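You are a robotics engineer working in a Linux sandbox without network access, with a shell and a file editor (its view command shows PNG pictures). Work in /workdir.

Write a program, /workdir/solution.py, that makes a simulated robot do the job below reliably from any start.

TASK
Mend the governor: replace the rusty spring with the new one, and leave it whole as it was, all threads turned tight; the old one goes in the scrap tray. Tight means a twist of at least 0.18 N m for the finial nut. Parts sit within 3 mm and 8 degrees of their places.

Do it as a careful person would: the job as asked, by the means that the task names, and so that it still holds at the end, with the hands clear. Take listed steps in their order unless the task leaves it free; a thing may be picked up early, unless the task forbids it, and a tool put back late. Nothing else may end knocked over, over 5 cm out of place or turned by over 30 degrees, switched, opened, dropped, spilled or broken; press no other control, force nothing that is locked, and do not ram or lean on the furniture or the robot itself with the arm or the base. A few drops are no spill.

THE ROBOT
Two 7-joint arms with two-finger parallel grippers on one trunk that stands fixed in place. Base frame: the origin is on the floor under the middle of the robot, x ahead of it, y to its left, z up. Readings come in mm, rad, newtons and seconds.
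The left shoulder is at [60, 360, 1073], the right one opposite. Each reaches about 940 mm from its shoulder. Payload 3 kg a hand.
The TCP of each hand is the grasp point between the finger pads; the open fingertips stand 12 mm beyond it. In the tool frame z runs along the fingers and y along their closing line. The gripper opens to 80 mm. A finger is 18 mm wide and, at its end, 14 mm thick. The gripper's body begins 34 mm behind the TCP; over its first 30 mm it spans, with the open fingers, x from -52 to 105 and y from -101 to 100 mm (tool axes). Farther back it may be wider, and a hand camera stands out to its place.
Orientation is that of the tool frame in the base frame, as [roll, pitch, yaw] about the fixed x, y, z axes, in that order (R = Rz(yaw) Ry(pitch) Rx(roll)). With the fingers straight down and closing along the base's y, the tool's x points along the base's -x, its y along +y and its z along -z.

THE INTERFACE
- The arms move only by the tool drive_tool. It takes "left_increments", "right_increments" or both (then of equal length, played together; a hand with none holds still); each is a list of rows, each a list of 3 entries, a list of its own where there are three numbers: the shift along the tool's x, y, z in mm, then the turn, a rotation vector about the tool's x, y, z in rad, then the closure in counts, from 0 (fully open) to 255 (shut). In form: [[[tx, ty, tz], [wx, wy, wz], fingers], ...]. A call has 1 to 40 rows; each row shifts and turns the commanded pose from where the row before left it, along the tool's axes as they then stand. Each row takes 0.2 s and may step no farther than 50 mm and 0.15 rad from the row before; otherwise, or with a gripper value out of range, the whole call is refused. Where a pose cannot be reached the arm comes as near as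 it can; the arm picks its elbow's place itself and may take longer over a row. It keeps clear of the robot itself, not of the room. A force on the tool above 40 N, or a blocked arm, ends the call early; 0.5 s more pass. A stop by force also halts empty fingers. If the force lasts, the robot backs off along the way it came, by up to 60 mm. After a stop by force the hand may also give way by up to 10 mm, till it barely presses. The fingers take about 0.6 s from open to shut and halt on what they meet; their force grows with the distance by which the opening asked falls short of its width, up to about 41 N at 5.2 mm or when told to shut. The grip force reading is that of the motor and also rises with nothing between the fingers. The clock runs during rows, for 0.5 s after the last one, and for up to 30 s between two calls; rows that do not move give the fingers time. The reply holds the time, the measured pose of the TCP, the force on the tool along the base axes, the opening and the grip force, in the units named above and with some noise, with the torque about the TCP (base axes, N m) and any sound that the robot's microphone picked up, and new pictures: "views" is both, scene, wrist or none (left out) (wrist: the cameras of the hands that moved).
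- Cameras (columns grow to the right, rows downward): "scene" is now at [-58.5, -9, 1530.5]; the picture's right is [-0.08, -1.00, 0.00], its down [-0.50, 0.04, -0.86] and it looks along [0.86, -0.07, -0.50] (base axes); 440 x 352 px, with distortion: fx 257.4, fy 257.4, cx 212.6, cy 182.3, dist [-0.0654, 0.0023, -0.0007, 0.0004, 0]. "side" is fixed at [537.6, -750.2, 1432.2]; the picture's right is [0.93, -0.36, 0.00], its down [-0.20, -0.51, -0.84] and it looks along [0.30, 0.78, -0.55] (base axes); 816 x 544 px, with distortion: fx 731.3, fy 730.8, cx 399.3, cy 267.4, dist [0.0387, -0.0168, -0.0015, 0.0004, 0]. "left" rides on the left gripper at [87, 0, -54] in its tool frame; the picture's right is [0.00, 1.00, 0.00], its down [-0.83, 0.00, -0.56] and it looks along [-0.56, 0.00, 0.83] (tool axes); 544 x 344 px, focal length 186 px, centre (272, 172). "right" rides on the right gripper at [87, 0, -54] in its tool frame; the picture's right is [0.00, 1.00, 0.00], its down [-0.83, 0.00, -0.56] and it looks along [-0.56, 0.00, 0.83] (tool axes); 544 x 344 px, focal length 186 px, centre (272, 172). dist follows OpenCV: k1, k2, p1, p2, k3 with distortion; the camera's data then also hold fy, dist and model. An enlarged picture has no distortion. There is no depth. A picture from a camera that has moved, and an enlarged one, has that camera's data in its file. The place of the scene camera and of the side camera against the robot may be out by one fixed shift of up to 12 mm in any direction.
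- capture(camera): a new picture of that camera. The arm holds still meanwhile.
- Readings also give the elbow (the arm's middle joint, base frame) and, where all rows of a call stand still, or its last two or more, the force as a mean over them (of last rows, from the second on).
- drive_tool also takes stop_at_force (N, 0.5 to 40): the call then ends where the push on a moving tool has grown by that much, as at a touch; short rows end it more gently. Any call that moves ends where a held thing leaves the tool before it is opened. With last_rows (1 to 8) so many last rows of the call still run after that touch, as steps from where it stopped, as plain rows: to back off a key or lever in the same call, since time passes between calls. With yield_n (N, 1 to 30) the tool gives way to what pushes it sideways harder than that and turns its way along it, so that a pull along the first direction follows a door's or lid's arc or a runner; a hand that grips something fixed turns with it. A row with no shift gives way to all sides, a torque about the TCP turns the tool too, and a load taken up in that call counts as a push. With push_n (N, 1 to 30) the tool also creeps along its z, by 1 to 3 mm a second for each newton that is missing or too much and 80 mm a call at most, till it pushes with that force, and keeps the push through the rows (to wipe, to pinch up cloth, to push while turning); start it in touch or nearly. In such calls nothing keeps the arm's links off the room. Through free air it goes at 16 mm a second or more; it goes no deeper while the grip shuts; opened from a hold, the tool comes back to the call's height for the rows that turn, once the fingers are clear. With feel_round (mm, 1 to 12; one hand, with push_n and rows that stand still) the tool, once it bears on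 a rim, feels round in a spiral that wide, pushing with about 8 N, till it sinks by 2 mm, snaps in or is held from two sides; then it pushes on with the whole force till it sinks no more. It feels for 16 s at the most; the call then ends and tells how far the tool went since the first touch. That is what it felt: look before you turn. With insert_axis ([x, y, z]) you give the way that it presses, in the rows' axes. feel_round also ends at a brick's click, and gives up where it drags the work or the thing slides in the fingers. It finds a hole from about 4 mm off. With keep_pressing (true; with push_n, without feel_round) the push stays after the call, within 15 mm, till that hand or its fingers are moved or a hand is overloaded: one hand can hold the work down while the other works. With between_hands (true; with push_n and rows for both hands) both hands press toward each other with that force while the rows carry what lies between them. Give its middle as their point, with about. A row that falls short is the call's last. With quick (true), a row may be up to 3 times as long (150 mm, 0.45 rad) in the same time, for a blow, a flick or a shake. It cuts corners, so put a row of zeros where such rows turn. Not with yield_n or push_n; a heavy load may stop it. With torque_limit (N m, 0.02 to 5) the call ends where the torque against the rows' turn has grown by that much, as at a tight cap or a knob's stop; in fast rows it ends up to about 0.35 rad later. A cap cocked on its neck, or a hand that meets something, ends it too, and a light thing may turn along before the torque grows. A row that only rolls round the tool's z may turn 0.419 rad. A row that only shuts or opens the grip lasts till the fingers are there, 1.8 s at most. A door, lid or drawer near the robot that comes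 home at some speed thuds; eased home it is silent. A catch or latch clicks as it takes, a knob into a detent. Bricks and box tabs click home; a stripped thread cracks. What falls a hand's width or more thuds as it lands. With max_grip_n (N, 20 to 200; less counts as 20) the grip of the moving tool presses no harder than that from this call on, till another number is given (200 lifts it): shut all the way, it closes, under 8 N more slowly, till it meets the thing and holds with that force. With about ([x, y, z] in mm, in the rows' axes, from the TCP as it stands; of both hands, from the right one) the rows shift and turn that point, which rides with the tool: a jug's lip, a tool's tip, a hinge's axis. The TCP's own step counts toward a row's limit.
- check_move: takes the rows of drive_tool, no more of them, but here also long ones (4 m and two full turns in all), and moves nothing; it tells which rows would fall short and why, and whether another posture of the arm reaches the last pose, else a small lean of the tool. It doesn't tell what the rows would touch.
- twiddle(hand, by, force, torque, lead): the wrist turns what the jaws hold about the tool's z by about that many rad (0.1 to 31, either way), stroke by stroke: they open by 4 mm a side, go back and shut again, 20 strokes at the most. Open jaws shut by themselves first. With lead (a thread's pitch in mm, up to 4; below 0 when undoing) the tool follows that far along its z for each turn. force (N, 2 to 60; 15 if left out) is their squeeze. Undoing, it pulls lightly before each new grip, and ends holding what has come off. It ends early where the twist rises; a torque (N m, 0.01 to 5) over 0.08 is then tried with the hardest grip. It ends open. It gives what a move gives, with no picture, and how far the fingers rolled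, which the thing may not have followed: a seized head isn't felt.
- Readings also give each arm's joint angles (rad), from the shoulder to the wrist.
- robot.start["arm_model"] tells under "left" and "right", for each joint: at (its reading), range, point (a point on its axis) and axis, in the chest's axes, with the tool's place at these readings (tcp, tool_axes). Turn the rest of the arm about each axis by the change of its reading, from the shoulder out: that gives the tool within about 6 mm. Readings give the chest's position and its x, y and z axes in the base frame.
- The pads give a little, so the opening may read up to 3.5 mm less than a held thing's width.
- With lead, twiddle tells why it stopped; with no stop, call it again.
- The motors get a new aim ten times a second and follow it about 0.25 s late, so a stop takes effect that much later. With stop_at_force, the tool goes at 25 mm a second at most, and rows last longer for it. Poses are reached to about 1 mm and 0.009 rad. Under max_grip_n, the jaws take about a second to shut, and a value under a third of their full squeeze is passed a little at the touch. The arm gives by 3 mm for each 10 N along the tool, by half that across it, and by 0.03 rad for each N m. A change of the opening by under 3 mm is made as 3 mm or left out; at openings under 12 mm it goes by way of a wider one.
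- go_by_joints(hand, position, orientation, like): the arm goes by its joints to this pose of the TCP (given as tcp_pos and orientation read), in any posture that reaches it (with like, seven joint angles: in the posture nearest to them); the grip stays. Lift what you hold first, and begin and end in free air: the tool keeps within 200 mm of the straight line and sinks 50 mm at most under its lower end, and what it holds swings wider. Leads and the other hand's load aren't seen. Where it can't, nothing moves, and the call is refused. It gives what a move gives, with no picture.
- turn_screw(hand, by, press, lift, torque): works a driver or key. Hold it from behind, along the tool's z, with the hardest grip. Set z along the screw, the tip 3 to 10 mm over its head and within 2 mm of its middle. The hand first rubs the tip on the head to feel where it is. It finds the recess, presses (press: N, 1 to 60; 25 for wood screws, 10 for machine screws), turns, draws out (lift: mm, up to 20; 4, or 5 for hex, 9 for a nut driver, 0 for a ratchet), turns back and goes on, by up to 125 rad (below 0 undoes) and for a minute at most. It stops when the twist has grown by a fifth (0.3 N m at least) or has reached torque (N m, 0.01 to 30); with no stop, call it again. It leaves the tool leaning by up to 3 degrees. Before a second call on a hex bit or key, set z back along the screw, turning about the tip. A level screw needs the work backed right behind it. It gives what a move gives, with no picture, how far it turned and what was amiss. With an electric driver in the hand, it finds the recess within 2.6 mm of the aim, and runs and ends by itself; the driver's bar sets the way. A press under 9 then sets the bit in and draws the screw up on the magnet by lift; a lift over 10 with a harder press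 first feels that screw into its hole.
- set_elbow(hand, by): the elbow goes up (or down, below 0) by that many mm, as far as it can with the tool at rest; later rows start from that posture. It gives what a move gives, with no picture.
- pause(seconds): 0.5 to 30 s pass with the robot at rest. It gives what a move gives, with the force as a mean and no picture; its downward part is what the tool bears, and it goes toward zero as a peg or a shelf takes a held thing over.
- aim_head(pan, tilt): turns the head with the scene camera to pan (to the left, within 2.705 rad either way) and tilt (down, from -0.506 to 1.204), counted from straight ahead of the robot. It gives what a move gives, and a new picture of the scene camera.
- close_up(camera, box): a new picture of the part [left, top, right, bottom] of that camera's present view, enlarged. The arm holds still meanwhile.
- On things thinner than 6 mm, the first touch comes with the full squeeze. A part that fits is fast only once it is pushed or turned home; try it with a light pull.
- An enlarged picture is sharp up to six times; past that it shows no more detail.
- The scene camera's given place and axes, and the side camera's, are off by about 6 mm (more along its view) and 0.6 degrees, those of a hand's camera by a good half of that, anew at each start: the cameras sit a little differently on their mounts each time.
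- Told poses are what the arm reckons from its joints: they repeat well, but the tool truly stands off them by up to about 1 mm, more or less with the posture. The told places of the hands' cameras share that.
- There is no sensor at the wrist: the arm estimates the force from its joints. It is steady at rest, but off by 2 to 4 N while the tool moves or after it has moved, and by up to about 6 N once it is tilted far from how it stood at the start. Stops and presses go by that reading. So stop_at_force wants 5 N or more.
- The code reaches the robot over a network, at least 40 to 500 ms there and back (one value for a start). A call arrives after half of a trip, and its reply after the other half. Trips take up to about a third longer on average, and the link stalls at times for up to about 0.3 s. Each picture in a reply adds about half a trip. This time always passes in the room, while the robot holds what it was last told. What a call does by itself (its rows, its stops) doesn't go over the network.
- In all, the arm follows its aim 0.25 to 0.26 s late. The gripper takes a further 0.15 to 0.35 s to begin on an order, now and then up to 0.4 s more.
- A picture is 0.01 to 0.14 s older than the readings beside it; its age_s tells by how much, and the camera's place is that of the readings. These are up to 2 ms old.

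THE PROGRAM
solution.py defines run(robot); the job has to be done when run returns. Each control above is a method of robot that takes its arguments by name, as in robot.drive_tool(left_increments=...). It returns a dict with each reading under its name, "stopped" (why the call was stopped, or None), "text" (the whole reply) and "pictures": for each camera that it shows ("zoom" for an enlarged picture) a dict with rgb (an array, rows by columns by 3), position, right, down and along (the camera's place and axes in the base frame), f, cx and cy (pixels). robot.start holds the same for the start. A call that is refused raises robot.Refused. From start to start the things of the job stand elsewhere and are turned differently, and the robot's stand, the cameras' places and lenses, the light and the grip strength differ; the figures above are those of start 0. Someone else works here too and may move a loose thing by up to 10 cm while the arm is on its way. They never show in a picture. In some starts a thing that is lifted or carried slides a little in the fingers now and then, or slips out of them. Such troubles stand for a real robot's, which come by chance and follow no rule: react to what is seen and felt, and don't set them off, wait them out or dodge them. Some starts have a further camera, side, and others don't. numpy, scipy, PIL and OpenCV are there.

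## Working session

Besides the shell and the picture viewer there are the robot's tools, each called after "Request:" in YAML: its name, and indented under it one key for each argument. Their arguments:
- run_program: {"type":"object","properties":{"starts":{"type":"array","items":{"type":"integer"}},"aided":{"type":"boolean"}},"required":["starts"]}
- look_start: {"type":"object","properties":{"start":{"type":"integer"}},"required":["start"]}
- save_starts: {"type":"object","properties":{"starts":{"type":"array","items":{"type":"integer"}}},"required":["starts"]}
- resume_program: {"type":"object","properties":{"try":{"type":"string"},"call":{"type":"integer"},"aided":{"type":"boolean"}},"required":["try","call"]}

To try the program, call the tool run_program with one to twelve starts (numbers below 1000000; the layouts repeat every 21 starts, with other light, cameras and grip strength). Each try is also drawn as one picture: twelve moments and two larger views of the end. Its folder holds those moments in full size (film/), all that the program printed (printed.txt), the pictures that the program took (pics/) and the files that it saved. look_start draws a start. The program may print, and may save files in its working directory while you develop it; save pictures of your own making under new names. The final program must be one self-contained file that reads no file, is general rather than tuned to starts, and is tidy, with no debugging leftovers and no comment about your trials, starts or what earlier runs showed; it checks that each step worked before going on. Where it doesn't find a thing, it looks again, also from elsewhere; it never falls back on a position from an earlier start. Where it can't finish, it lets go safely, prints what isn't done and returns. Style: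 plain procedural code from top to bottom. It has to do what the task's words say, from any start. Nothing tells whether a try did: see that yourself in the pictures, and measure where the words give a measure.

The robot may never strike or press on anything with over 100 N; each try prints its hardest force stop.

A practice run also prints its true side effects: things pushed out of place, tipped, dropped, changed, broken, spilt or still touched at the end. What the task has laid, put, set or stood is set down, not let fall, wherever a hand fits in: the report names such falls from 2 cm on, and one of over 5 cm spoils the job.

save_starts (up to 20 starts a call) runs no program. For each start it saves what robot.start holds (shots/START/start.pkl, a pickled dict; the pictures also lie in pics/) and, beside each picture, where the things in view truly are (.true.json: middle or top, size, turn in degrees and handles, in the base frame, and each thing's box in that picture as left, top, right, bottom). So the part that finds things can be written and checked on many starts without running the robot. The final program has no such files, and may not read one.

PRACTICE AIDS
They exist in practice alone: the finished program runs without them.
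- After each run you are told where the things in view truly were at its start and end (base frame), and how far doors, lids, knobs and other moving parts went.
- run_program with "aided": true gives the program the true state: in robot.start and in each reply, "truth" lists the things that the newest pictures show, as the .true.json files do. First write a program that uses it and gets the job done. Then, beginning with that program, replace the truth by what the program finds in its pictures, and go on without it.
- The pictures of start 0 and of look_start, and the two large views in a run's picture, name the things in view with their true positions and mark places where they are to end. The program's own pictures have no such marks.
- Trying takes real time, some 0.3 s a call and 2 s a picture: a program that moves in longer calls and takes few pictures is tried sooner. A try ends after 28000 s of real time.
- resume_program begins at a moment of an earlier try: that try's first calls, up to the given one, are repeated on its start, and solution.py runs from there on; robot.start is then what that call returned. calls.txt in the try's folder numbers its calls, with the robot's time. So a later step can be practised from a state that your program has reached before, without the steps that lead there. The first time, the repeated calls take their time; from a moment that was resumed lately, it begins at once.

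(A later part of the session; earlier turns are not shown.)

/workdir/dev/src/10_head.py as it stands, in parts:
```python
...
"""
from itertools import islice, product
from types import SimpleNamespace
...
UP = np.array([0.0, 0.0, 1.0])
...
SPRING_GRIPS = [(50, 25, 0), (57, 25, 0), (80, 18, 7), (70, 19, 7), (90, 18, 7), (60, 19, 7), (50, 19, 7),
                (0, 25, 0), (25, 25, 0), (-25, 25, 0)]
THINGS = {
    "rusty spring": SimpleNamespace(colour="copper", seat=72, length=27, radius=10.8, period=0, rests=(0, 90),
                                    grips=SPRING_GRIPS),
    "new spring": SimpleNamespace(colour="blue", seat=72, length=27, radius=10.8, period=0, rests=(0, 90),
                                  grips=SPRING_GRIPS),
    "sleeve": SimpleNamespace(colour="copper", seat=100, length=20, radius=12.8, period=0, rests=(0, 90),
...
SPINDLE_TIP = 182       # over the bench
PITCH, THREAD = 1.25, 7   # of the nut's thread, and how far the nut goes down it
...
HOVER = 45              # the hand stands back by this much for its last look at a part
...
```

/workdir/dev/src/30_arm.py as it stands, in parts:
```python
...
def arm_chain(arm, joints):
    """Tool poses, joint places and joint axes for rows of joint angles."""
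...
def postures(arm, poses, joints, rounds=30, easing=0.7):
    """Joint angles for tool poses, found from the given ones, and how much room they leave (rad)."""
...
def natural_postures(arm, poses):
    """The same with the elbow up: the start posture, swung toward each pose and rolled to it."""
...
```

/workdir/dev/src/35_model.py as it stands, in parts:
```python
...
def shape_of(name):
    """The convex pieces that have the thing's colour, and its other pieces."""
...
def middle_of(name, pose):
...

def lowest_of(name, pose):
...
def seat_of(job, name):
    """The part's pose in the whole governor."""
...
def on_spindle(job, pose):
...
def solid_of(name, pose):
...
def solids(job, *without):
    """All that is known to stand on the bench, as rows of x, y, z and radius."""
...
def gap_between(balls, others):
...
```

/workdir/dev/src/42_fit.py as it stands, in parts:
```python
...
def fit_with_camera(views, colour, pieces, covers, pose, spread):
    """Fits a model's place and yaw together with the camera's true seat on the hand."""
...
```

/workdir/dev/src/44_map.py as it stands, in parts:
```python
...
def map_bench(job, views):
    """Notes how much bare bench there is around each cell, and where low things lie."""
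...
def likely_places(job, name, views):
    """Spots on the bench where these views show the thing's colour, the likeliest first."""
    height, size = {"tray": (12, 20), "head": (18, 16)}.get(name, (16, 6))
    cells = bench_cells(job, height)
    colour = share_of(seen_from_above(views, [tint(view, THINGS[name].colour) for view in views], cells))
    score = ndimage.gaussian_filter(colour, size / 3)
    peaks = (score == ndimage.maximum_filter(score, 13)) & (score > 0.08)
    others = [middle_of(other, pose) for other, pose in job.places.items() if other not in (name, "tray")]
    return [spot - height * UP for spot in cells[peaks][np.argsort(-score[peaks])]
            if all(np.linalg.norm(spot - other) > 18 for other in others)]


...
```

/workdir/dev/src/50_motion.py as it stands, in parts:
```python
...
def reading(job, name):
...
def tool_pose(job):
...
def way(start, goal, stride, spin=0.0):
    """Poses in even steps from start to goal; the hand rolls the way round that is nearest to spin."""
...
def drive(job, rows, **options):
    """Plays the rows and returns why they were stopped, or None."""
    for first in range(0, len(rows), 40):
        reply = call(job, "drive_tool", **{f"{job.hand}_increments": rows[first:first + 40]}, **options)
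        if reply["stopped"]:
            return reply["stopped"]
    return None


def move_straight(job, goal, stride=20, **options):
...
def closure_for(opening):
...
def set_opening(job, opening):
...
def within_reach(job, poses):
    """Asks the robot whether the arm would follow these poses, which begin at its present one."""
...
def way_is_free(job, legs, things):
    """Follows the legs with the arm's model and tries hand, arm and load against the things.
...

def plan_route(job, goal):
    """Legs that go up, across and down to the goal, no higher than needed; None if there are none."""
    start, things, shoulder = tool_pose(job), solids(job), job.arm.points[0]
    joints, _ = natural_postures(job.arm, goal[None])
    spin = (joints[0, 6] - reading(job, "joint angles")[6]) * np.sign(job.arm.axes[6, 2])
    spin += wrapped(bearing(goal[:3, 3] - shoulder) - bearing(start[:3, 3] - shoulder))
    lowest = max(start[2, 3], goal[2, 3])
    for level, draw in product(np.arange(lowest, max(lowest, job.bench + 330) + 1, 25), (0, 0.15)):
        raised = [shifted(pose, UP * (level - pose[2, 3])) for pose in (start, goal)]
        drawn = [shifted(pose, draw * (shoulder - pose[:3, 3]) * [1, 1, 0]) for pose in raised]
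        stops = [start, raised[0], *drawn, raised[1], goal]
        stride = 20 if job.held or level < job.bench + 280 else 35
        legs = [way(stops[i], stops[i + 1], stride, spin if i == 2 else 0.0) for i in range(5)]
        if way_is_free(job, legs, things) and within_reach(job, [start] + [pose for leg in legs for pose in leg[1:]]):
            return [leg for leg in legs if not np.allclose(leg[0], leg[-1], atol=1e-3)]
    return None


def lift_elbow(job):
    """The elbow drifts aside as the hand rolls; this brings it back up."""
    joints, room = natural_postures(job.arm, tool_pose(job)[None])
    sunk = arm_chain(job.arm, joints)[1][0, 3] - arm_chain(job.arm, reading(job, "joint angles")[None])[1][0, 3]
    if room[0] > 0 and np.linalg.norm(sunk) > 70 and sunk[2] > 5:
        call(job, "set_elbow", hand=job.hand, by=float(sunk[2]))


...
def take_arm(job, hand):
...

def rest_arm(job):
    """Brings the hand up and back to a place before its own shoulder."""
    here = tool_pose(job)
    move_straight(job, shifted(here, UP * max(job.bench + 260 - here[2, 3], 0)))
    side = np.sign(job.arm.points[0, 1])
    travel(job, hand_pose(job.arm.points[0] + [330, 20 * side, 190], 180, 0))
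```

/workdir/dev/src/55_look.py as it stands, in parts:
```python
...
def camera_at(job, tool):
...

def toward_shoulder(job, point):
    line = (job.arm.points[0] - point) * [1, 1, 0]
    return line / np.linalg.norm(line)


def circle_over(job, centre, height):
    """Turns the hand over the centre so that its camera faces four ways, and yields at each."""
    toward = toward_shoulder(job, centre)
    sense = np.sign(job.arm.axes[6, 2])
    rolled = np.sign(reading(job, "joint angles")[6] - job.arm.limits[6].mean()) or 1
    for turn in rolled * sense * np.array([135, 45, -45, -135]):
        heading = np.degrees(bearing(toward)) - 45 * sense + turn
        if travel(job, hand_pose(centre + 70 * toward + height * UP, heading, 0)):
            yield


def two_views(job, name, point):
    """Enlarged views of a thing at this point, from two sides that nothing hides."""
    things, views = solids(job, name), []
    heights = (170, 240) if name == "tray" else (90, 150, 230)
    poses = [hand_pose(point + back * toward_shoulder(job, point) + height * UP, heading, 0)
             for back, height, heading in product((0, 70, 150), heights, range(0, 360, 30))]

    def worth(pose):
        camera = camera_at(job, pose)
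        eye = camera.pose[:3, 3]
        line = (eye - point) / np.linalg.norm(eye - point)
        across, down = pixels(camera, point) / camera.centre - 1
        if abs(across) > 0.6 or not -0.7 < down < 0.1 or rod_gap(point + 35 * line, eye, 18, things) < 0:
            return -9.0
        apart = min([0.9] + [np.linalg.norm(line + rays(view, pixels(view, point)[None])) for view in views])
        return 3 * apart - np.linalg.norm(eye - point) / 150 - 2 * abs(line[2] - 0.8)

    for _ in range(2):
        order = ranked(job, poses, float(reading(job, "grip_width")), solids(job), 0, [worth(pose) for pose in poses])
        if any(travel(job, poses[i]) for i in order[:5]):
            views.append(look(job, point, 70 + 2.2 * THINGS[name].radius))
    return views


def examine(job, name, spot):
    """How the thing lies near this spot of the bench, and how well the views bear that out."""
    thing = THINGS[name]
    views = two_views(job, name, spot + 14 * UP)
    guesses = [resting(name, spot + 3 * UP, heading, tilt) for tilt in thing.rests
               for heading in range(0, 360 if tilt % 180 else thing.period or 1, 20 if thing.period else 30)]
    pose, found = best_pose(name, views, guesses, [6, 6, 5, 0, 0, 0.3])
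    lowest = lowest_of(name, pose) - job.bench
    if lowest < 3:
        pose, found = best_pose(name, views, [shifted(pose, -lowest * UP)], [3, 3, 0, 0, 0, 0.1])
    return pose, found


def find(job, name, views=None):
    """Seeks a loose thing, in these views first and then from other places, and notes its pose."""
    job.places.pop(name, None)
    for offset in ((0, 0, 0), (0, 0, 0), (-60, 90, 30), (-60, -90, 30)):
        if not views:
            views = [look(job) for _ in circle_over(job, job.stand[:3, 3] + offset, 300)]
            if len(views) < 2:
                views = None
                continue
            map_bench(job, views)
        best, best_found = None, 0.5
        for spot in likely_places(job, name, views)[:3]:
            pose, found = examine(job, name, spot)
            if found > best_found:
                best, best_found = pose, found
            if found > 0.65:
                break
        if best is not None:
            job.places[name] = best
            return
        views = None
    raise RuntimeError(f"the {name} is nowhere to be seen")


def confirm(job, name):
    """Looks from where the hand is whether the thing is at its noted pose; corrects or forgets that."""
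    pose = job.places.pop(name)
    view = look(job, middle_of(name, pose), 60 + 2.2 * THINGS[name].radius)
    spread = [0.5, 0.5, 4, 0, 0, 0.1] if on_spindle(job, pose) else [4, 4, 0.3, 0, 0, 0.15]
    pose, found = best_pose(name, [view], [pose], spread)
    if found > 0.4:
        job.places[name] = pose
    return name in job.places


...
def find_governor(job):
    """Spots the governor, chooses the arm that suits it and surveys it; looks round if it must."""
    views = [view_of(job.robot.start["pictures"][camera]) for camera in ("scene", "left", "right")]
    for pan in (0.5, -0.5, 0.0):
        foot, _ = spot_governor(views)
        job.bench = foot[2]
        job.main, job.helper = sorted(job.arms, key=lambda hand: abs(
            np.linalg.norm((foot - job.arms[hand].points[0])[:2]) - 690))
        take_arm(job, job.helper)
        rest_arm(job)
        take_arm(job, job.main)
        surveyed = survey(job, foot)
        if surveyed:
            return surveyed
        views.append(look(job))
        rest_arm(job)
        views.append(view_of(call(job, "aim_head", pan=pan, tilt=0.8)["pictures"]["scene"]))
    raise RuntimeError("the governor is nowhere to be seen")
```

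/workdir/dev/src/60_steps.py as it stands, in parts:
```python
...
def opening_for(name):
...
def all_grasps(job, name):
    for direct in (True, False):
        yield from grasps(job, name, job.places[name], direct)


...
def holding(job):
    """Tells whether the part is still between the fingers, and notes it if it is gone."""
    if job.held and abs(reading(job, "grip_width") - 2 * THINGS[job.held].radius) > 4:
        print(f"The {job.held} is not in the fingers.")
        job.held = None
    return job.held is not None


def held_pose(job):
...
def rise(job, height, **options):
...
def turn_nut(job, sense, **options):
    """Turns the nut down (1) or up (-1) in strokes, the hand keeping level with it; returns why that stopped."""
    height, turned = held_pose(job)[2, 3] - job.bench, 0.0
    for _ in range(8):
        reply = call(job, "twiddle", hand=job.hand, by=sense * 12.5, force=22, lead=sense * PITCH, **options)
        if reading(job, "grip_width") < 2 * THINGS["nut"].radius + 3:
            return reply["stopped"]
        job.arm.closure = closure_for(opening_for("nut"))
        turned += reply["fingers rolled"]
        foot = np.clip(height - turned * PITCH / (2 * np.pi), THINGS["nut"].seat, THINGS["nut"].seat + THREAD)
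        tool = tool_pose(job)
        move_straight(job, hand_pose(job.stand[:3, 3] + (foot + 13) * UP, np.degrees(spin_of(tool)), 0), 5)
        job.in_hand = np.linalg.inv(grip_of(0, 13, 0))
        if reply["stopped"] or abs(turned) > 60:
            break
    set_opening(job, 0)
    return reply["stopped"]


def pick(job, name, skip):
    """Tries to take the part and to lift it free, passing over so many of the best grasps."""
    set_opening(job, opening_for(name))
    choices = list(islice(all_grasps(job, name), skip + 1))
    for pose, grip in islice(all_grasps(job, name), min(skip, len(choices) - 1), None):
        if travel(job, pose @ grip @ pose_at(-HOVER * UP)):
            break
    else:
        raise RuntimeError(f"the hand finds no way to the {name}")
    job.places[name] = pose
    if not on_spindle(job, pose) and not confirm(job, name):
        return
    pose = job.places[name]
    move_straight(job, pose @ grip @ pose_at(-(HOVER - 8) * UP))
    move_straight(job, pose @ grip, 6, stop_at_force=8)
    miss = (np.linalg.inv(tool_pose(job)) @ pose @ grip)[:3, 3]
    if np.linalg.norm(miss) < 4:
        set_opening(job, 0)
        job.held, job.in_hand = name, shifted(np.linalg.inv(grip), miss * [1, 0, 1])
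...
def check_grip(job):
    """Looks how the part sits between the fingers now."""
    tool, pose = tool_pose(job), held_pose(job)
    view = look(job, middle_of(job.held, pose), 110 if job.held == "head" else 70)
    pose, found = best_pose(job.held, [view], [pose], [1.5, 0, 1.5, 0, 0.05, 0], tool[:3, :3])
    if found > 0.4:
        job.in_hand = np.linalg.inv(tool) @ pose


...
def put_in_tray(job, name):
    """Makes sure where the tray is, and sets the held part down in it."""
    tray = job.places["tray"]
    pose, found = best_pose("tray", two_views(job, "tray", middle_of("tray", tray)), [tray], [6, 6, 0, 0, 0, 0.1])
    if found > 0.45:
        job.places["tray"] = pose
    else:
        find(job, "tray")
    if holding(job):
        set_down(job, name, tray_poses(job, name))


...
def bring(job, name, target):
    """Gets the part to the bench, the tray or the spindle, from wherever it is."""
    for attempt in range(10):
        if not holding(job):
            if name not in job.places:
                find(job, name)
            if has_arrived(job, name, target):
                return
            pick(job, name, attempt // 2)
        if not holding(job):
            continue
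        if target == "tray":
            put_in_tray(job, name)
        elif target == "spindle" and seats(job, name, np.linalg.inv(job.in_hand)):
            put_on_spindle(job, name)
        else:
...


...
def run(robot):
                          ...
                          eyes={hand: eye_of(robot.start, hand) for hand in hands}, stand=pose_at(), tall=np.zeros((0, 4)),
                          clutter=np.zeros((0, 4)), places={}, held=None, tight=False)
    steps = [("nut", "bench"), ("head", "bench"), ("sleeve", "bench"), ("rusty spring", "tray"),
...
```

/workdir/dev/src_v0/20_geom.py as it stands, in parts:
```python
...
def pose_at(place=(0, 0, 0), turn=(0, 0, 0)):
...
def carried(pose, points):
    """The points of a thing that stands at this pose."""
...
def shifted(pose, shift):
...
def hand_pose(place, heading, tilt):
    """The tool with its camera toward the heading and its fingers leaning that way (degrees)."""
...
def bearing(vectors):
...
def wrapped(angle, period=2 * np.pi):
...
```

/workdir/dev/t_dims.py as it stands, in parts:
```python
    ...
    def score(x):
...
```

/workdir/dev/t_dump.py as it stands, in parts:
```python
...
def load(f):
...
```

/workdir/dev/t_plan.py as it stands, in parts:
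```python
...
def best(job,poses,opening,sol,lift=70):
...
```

```bash
cd /workdir
python - <<'EOF'
def sub(path, old, new):
    s=open(path).read(); assert old in s,(path,old); open(path,'w').write(s.replace(old,new))
p='dev/src/50_motion.py'
s=open(p).read()
a=s.index('def plan_route('); b=s.index('def lift_elbow(')
s=s[:a]+'''def toward_shoulder(job, point):
    line = (job.arm.points[0] - point) * [1, 1, 0]
    return line / np.linalg.norm(line)


def raised(job, pose, level):
    """The pose lifted to this level at least, and drawn in as far as the arm's length then asks."""
    lifted = shifted(pose, UP * max(level - pose[2, 3], 0))
    before, after = (carried(each, -207 * UP) - job.arm.points[0] for each in (pose, lifted))
    flat_reach = np.sqrt(max(max(790 ** 2, before @ before) - after[2] ** 2, 0))
    return shifted(lifted, max(np.linalg.norm(after[:2]) - flat_reach, 0) * toward_shoulder(job, pose[:3, 3]))


def plan_route(job, goal):
    """Legs that go up, across and down to the goal, no higher than needed; None if there are none."""
    start, things, shoulder = tool_pose(job), solids(job), job.arm.points[0]
    joints, _ = natural_postures(job.arm, goal[None])
    spin = (joints[0, 6] - reading(job, "joint angles")[6]) * np.sign(job.arm.axes[6, 2])
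    spin += wrapped(bearing(goal[:3, 3] - shoulder) - bearing(start[:3, 3] - shoulder))
    lowest = max(min(start[2, 3], goal[2, 3]), job.bench + 100)
    for draw, level in product((0, 100), np.arange(lowest, max(lowest, job.bench + 340) + 1, 30)):
        high = [raised(job, pose, level) for pose in (start, goal)]
        drawn = [shifted(pose, draw * toward_shoulder(job, pose[:3, 3])) for pose in high]
        stops = [start, high[0], *drawn, high[1], goal]
        stride = 20 if job.held or level < job.bench + 280 else 35
        legs = [way(stops[i], stops[i + 1], stride, spin if i == 2 else 0.0) for i in range(5)]
        if way_is_free(job, legs, things) and within_reach(job, [start] + [pose for leg in legs for pose in leg[1:]]):
            return [leg for leg in legs if not np.allclose(leg[0], leg[-1], atol=1e-3)]
    return None


'''+s[b:]
a=s.index('def rest_arm(')
s=s[:a]+'''def rest_arm(job):
    """Brings the hand up and back to a place before its own shoulder."""
    side = np.sign(job.arm.points[0, 1])
    if not travel(job, hand_pose(job.arm.points[0] + [330, 20 * side, 190], 180, 0)):
        move_straight(job, raised(job, tool_pose(job), job.bench + 340), 10, stop_at_force=10)


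def change_arm(job, hand):
    if hand != job.hand:
        rest_arm(job)
        take_arm(job, hand)
'''
open(p,'w').write(s)
p='dev/src/55_look.py'
sub(p,'''def toward_shoulder(job, point):
    line = (job.arm.points[0] - point) * [1, 1, 0]
    return line / np.linalg.norm(line)


''','')
sub(p,'''        take_arm(job, job.helper)
        rest_arm(job)
        take_arm(job, job.main)
''','''        take_arm(job, job.helper)
        change_arm(job, job.main)
''')
s=open(p).read()
a=s.index('def find(job'); b=s.index('def confirm(')
s=s[:a]+'''def seen_on_spindle(job, name):
    """Looks whether a part that was lost over the spindle is on it, and notes it if so."""
    seat = seat_of(job, name)
    guesses = [shifted(pose, height * UP) for height in np.arange(0, SPINDLE_TIP - THINGS[name].seat, 7)
               for pose in ([seat @ pose_at(turn=UP * turn) for turn in np.arange(0, 2, 0.35)] if name == "head" else [seat])]
    views = two_views(job, name, middle_of(name, seat), 120)
    pose, found = best_pose(name, views, guesses, [0.5, 0.5, 4, 0, 0, 0.2])
    if found > 0.5 and pose[2, 3] > seat[2, 3] - 3:
        job.places[name] = pose
    return name in job.places


def find(job, name, views=()):
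    """Seeks a thing, in these views first and then from other places, and notes its pose."""
    job.places.pop(name, None)
    if job.lost_over_spindle and seen_on_spindle(job, name):
        return
    for offset in ((0, 0, 0), (0, 0, 0), (-60, 90, 30), (-60, -90, 30)):
        views = views or [look(job) for _ in circle_over(job, job.stand[:3, 3] + offset, 300)]
        if len(views) > 2:
            map_bench(job, views)
            trials = []
            for spot in likely_places(job, name, views)[:3]:
                trials.append(examine(job, name, spot))
                if trials[-1][1] > 0.7:
                    break
            pose, found = max(trials, key=lambda trial: trial[1], default=(None, 0))
            if found > 0.55:
                job.places[name] = pose
                return
        views = ()
    raise RuntimeError(f"the {name} is nowhere to be seen")


def learn_eye(job, name):
    """Finds how the helping hand's camera sits from a part whose pose is known; forgets that if it is gone."""
    pose = job.places[name]
    views = two_views(job, name, middle_of(name, pose), 110)
    _, mount, found = fit_with_camera(views, THINGS[name].colour, *shape_of(name), pose, [0.5, 0.5, 0.5, 0])
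    if found > 0.5:
        job.eyes[job.hand].mount = mount
    else:
        del job.places[name]


'''+s[b:]
s=s.replace('def two_views(job, name, point):','def two_views(job, name, point, span):').replace('look(job, point, 70 + 2.2 * THINGS[name].radius)','look(job, point, span)')
s=s.replace('two_views(job, name, spot + 14 * UP)','two_views(job, name, spot + 14 * UP, 45 + span_of(name))').replace('60 + 2.2 * THINGS[name].radius','30 + span_of(name)')
s=s.replace('''def two_views(''','''def span_of(name):
    return {"tray": 170, "head": 85}.get(name, 50)


def two_views(''')
s=s.replace('''    pose, found = best_pose(name, [view], [pose], spread)
    if found > 0.4:
        job.places[name] = pose
''','''    job.lost_over_spindle = on_spindle(job, pose)
    pose, found = best_pose(name, [view], [pose], spread)
    if found > 0.4:
        job.places[name] = pose
''')
open(p,'w').write(s)
sub('dev/src/44_map.py','''    others = [middle_of(other, pose) for other, pose in job.places.items() if other not in (name, "tray")]
    return [spot - height * UP for spot in cells[peaks][np.argsort(-score[peaks])]
            if all(np.linalg.norm(spot - other) > 18 for other in others)]''','''    others = [middle_of(other, pose) for other, pose in job.places.items() if other != "tray" and not on_spindle(job, pose)]
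    taken = cKDTree(np.vstack([job.tall[:, :3], job.stand[:3, 3], *others])[:, :2])
    return [spot - height * UP for spot in cells[peaks][np.argsort(-score[peaks])] if taken.query(spot[:2])[0] > 15]''')
p='dev/src/60_steps.py'
sub(p,'''            return reply["stopped"]
        job.arm.closure = closure_for(opening_for("nut"))
''','''            break
        job.arm.closure = closure_for(opening_for("nut"))
''')
sub(p,'''    set_opening(job, 0)
    return reply["stopped"]
''','''    set_opening(job, 0)
''')
sub(p,"; returns why that stopped.",", and ends holding it.")
sub(p,'''    for direct in (True, False):
''','''    for direct in (True,) if on_spindle(job, job.places[name]) else (True, False):
''')
sub(p,'''        job.held = None
    return job.held is not None''','''        job.held, job.lost_over_spindle = None, np.linalg.norm((held_pose(job) - job.stand)[:2, 3]) < 40
    return job.held is not None''')
s=open(p).read()
a=s.index('def pick('); b=s.index('    job.places[name] = pose\n    if not on_spindle(job, pose) and not confirm')
s=s[:a]+'''def approach(job, name, skip):
    """Brings a hand to hover before the part and returns the grasp, passing over so many of the best."""
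    for hand in (job.main, job.helper):
        active = job.hand
        take_arm(job, hand)
        choices = list(islice(all_grasps(job, name), skip + 1))
        take_arm(job, active)
        if not choices:
            continue
        change_arm(job, hand)
        if hand == job.helper:
            learn_eye(job, name)
            if name not in job.places:
                return None, None
        set_opening(job, opening_for(name))
        for pose, grip in chain(choices[::-1], islice(all_grasps(job, name), len(choices), 15)):
            if travel(job, pose @ grip @ pose_at(-HOVER * UP)):
                return pose, grip
    raise RuntimeError(f"neither hand finds a way to the {name}")


def pick(job, name, skip):
    """Tries to take the part and to lift it free."""
    pose, grip = approach(job, name, skip)
    if pose is None:
        return
'''+s[b:]
s=s.replace('''            if name not in job.places:
                find(job, name)
            if has_arrived''','''            if name not in job.places:
                change_arm(job, job.main)
                find(job, name)
            if has_arrived''')
s=s.replace('two_views(job, "tray", middle_of("tray", tray))','two_views(job, "tray", middle_of("tray", tray), 215)')
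s=s.replace('''    else:
        find(job, "tray")''','''    else:
        job.lost_over_spindle = False
        find(job, "tray")''')
s=s.replace('110 if job.held == "head" else 70','20 + span_of(job.held)')
s=s.replace('held=None, tight=False)','held=None, tight=False, lost_over_spindle=False)')
open(p,'w').write(s)
sub('dev/src/10_head.py','import islice, product','import chain, islice, product')
sub('dev/src/10_head.py','(0, 25, 0), (25, 25, 0), (-25, 25, 0)]','(0, 25, 0), (12, 25, 0), (-12, 25, 0), (22, 25, 0), (-22, 25, 0), (35, 25, 0)]')
EOF
cat > dev/fake.py <<'EOF'
"""Kinematic stand-in for the robot: tests planning only.  usage: fake.py dumpglob [seeds] [-v]"""
exec(open('dev/off.py').read())
import copy, traceback
V='-v' in sys.argv
class Fake:
    Refused=KeyError
    def __init__(s,job,world):
        s.job=job; s.world=world; s.q={h:np.array(job.readings[h+'_joint angles']) for h in job.arms}; s.w={h:80. for h in job.arms}; s.maxy=0; s.t=0
    def read(s):
        r={'t':s.t,'stopped':None}
        for h,a in s.job.arms.items():
            T=arm_chain(a,s.q[h][None])[0][0]
            r.update({h+'_tcp_pos':T[:3,3],h+'_orientation':Rotation.from_matrix(T[:3,:3]).as_euler('xyz'),h+'_joint angles':s.q[h],h+'_grip_width':s.w[h]})
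        return r
    def follow(s,h,rows):
        a=s.job.arms[h]; q=s.q[h][None]; T=arm_chain(a,q)[0][0]; room=[1]; short=False
        for sh,tu,c in rows:
            T=T@pose_at(sh,tu); q,room=postures(a,T[None],q,8,0.0 if room[0]>0.15 else 0.7); short|=room[0]<-0.4
            if h=='right': s.maxy=min(s.maxy,arm_chain(a,q)[1][0,3,1])
        return q[0],short
    def drive_tool(s,**k):
        h='left' if 'left_increments' in k else 'right'; rows=k[h+'_increments']; s.q[h],short=s.follow(h,rows); s.t+=0.2*len(rows)+0.8
        if short: s.job.notes.append('SHORT')
        s.w[h]=80*(1-rows[-1][2]/255)
        if s.w[h]<1:
            T=arm_chain(s.job.arms[h],s.q[h][None])[0][0]
            n=s.job.held or min((n for n in s.world if n!='tray'),key=lambda n:np.linalg.norm(carried(s.world[n],UP*THINGS[n].grips[0][1])-T[:3,3])); s.w[h]=2*THINGS[n].radius
        return s.read()
    def check_move(s,**k):
        h='left' if 'left_increments' in k else 'right'; m=s.maxy; short=s.follow(h,k[h+'_increments'])[1]; s.maxy=m; return {h+' hand would fall short':short}
    def set_elbow(s,hand,by):
        a=s.job.arms[hand]; q,room=natural_postures(a,arm_chain(a,s.q[hand][None])[0]); s.q[hand]=(q[0]+s.q[hand])/2; s.q[hand]=postures(a,arm_chain(a,q)[0],s.q[hand][None],8,0)[0][0]; return s.read()
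def look(job,*a): return SimpleNamespace(**vars(camera_at(job,tool_pose(job))))
def check_grip(job): pass
def lower(job,goal): rise(job,goal[2,3]-held_pose(job)[2,3]); return 0
def turn_nut(job,sense,**k): pass
def tighten(job):
    rise(job,-THREAD); return True
def learn_eye(job,name):
    if len(two_views(job,name,middle_of(name,job.places[name]),100))<2: job.notes.append('few views')
def best_pose(name,views,guesses,*a):
    if len(views)<2: JOB.notes.append('few views')
    return guesses[0],1.0
def find(job,name,views=()):
    job.places.pop(name,None)
    if len([1 for _ in circle_over(job,job.stand[:3,3],300)])<3: job.notes.append('few circle')
    if len(two_views(job,name,middle_of(name,job.robot.world[name]),100))<2: job.notes.append('few views')
    job.places[name]=job.robot.world[name]
def confirm(job,name):
    W=job.robot.world
    if job.plot and job.plot[0]==name and not on_spindle(job,W[name]) and job.plot[2]():
        W[name]=job.plot[1](job,W[name]); job.plot=None; del job.places[name]; job.notes.append(f'moved to {middle_of(name,W[name])[:2].round()}'); return False
    return True
_let=let_go
def let_go(job,name):
    job.robot.world[name]=held_pose(job); job.notes.append(name[0]+job.hand[0].upper()+('^' if on_spindle(job,held_pose(job)) else '_'))
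    _let(job,name); job.just=job.robot.t
_tr=travel
def travel(job,goal):
    ok=_tr(job,goal); job.fails+=not ok
    if not ok and V: print('travel failed',tool_pose(job)[:3,3],goal[:3,3]); pickle.dump(dict(job=SimpleNamespace(**{k:v for k,v in vars(job).items() if k not in('robot','plot')}),goal=goal),open(f'/tmp/fail{job.fails}.pkl','wb'))
    return ok
STEPS=[("nut","bench"),("head","bench"),("sleeve","bench"),("rusty spring","tray"),("new spring","spindle"),("sleeve","spindle"),("head","spindle"),("nut","spindle")]
def trial(f,seed,mover=None):
    global JOB
    JOB=job=pickle.load(open(f,'rb'))['job']; rng=np.random.default_rng(seed)
    job.lost_over_spindle=False; job.notes=[]; job.fails=0; job.plot=None; job.just=-9
    job.robot=Fake(job,dict(job.places)); job.readings=job.robot.read()
    def move(job,P):
        for _ in range(200):
            a=rng.uniform(0,7); Q=shifted(P,rng.uniform(50,100)*np.array([np.cos(a),np.sin(a),0])); Q=shifted(Q,UP*(job.bench-lowest_of('new spring',Q)))
            i,j=np.round((middle_of('new spring',Q)-job.stand[:3,3]+330)[:2]/3).astype(int)
            if 0<=min(i,j) and max(i,j)<221 and job.bare[i,j]>20 and gap_between(solid_of('new spring',Q),solids(job,'new spring'))>8: return Q
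        return P
    if seed: job.plot=('new spring',move,lambda: job.robot.t>job.just+1)
    t0=time.time(); res='ok'
    try:
        for st in STEPS: bring(job,*st)
        rest_arm(job)
    except RuntimeError as e:
        res=f'FAIL {e}'; job.plot=None; robot=job.robot; del job.robot; pickle.dump(dict(job=job),open(f"/tmp/stop_{f.split('start')[1].split('/')[0]}_{seed}.pkl",'wb')); job.robot=robot
    return res,job,time.time()-t0
if __name__=='__main__':
    fs={}
    for f in sorted(glob.glob('runs/*/dump*ready.pkl')): fs[int(f.split('start')[1].split('/')[0])%21]=f
    sel=[int(x) for x in sys.argv[1].split(',')] if sys.argv[1]!='all' else sorted(fs)
    for s in sel:
        for seed in eval(sys.argv[2]):
            res,job,dt=trial(fs[s],seed); print(s,seed,res,' '.join(job.notes),'fails',job.fails,f'elbow {job.robot.maxy:.0f} {dt:.0f}s',flush=True)
EOF
timeout 550 python dev/fake.py all "[0]"
```

```text
4 0 FAIL the hand finds no way with the head nR_ fails 0 elbow -312 6s
5 0 ok nL_ hL_ sL_ rL_ nL^ sL^ hL^ nL^ fails 1 elbow 0 9s
7 0 ok nL_ hL_ sL_ rL_ nL^ sL^ hL^ nL^ fails 0 elbow 0 7s
9 0 ok nR_ hR_ sR_ rR_ nR^ sR^ hR^ nR^ fails 0 elbow -356 7s
11 0 FAIL the hand finds no way with the nut nL_ hL_ sL_ rL_ nL^ sL^ hL^ fails 12 elbow 0 9s
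13 0 ok nL_ hL_ sL_ rL_ nL^ sL^ hL^ nL^ fails 0 elbow 0 7s
14 0 ok nR_ hR_ sR_ rR_ nR^ sR^ hR^ nR^ fails 0 elbow -369 8s
15 0 ok nL_ hL_ sL_ rL_ nL^ sL^ hL^ nL^ fails 0 elbow 0 6s
16 0 ok nL_ hL_ sL_ rL_ nL^ sL^ hL^ nL^ fails 0 elbow 0 8s
```

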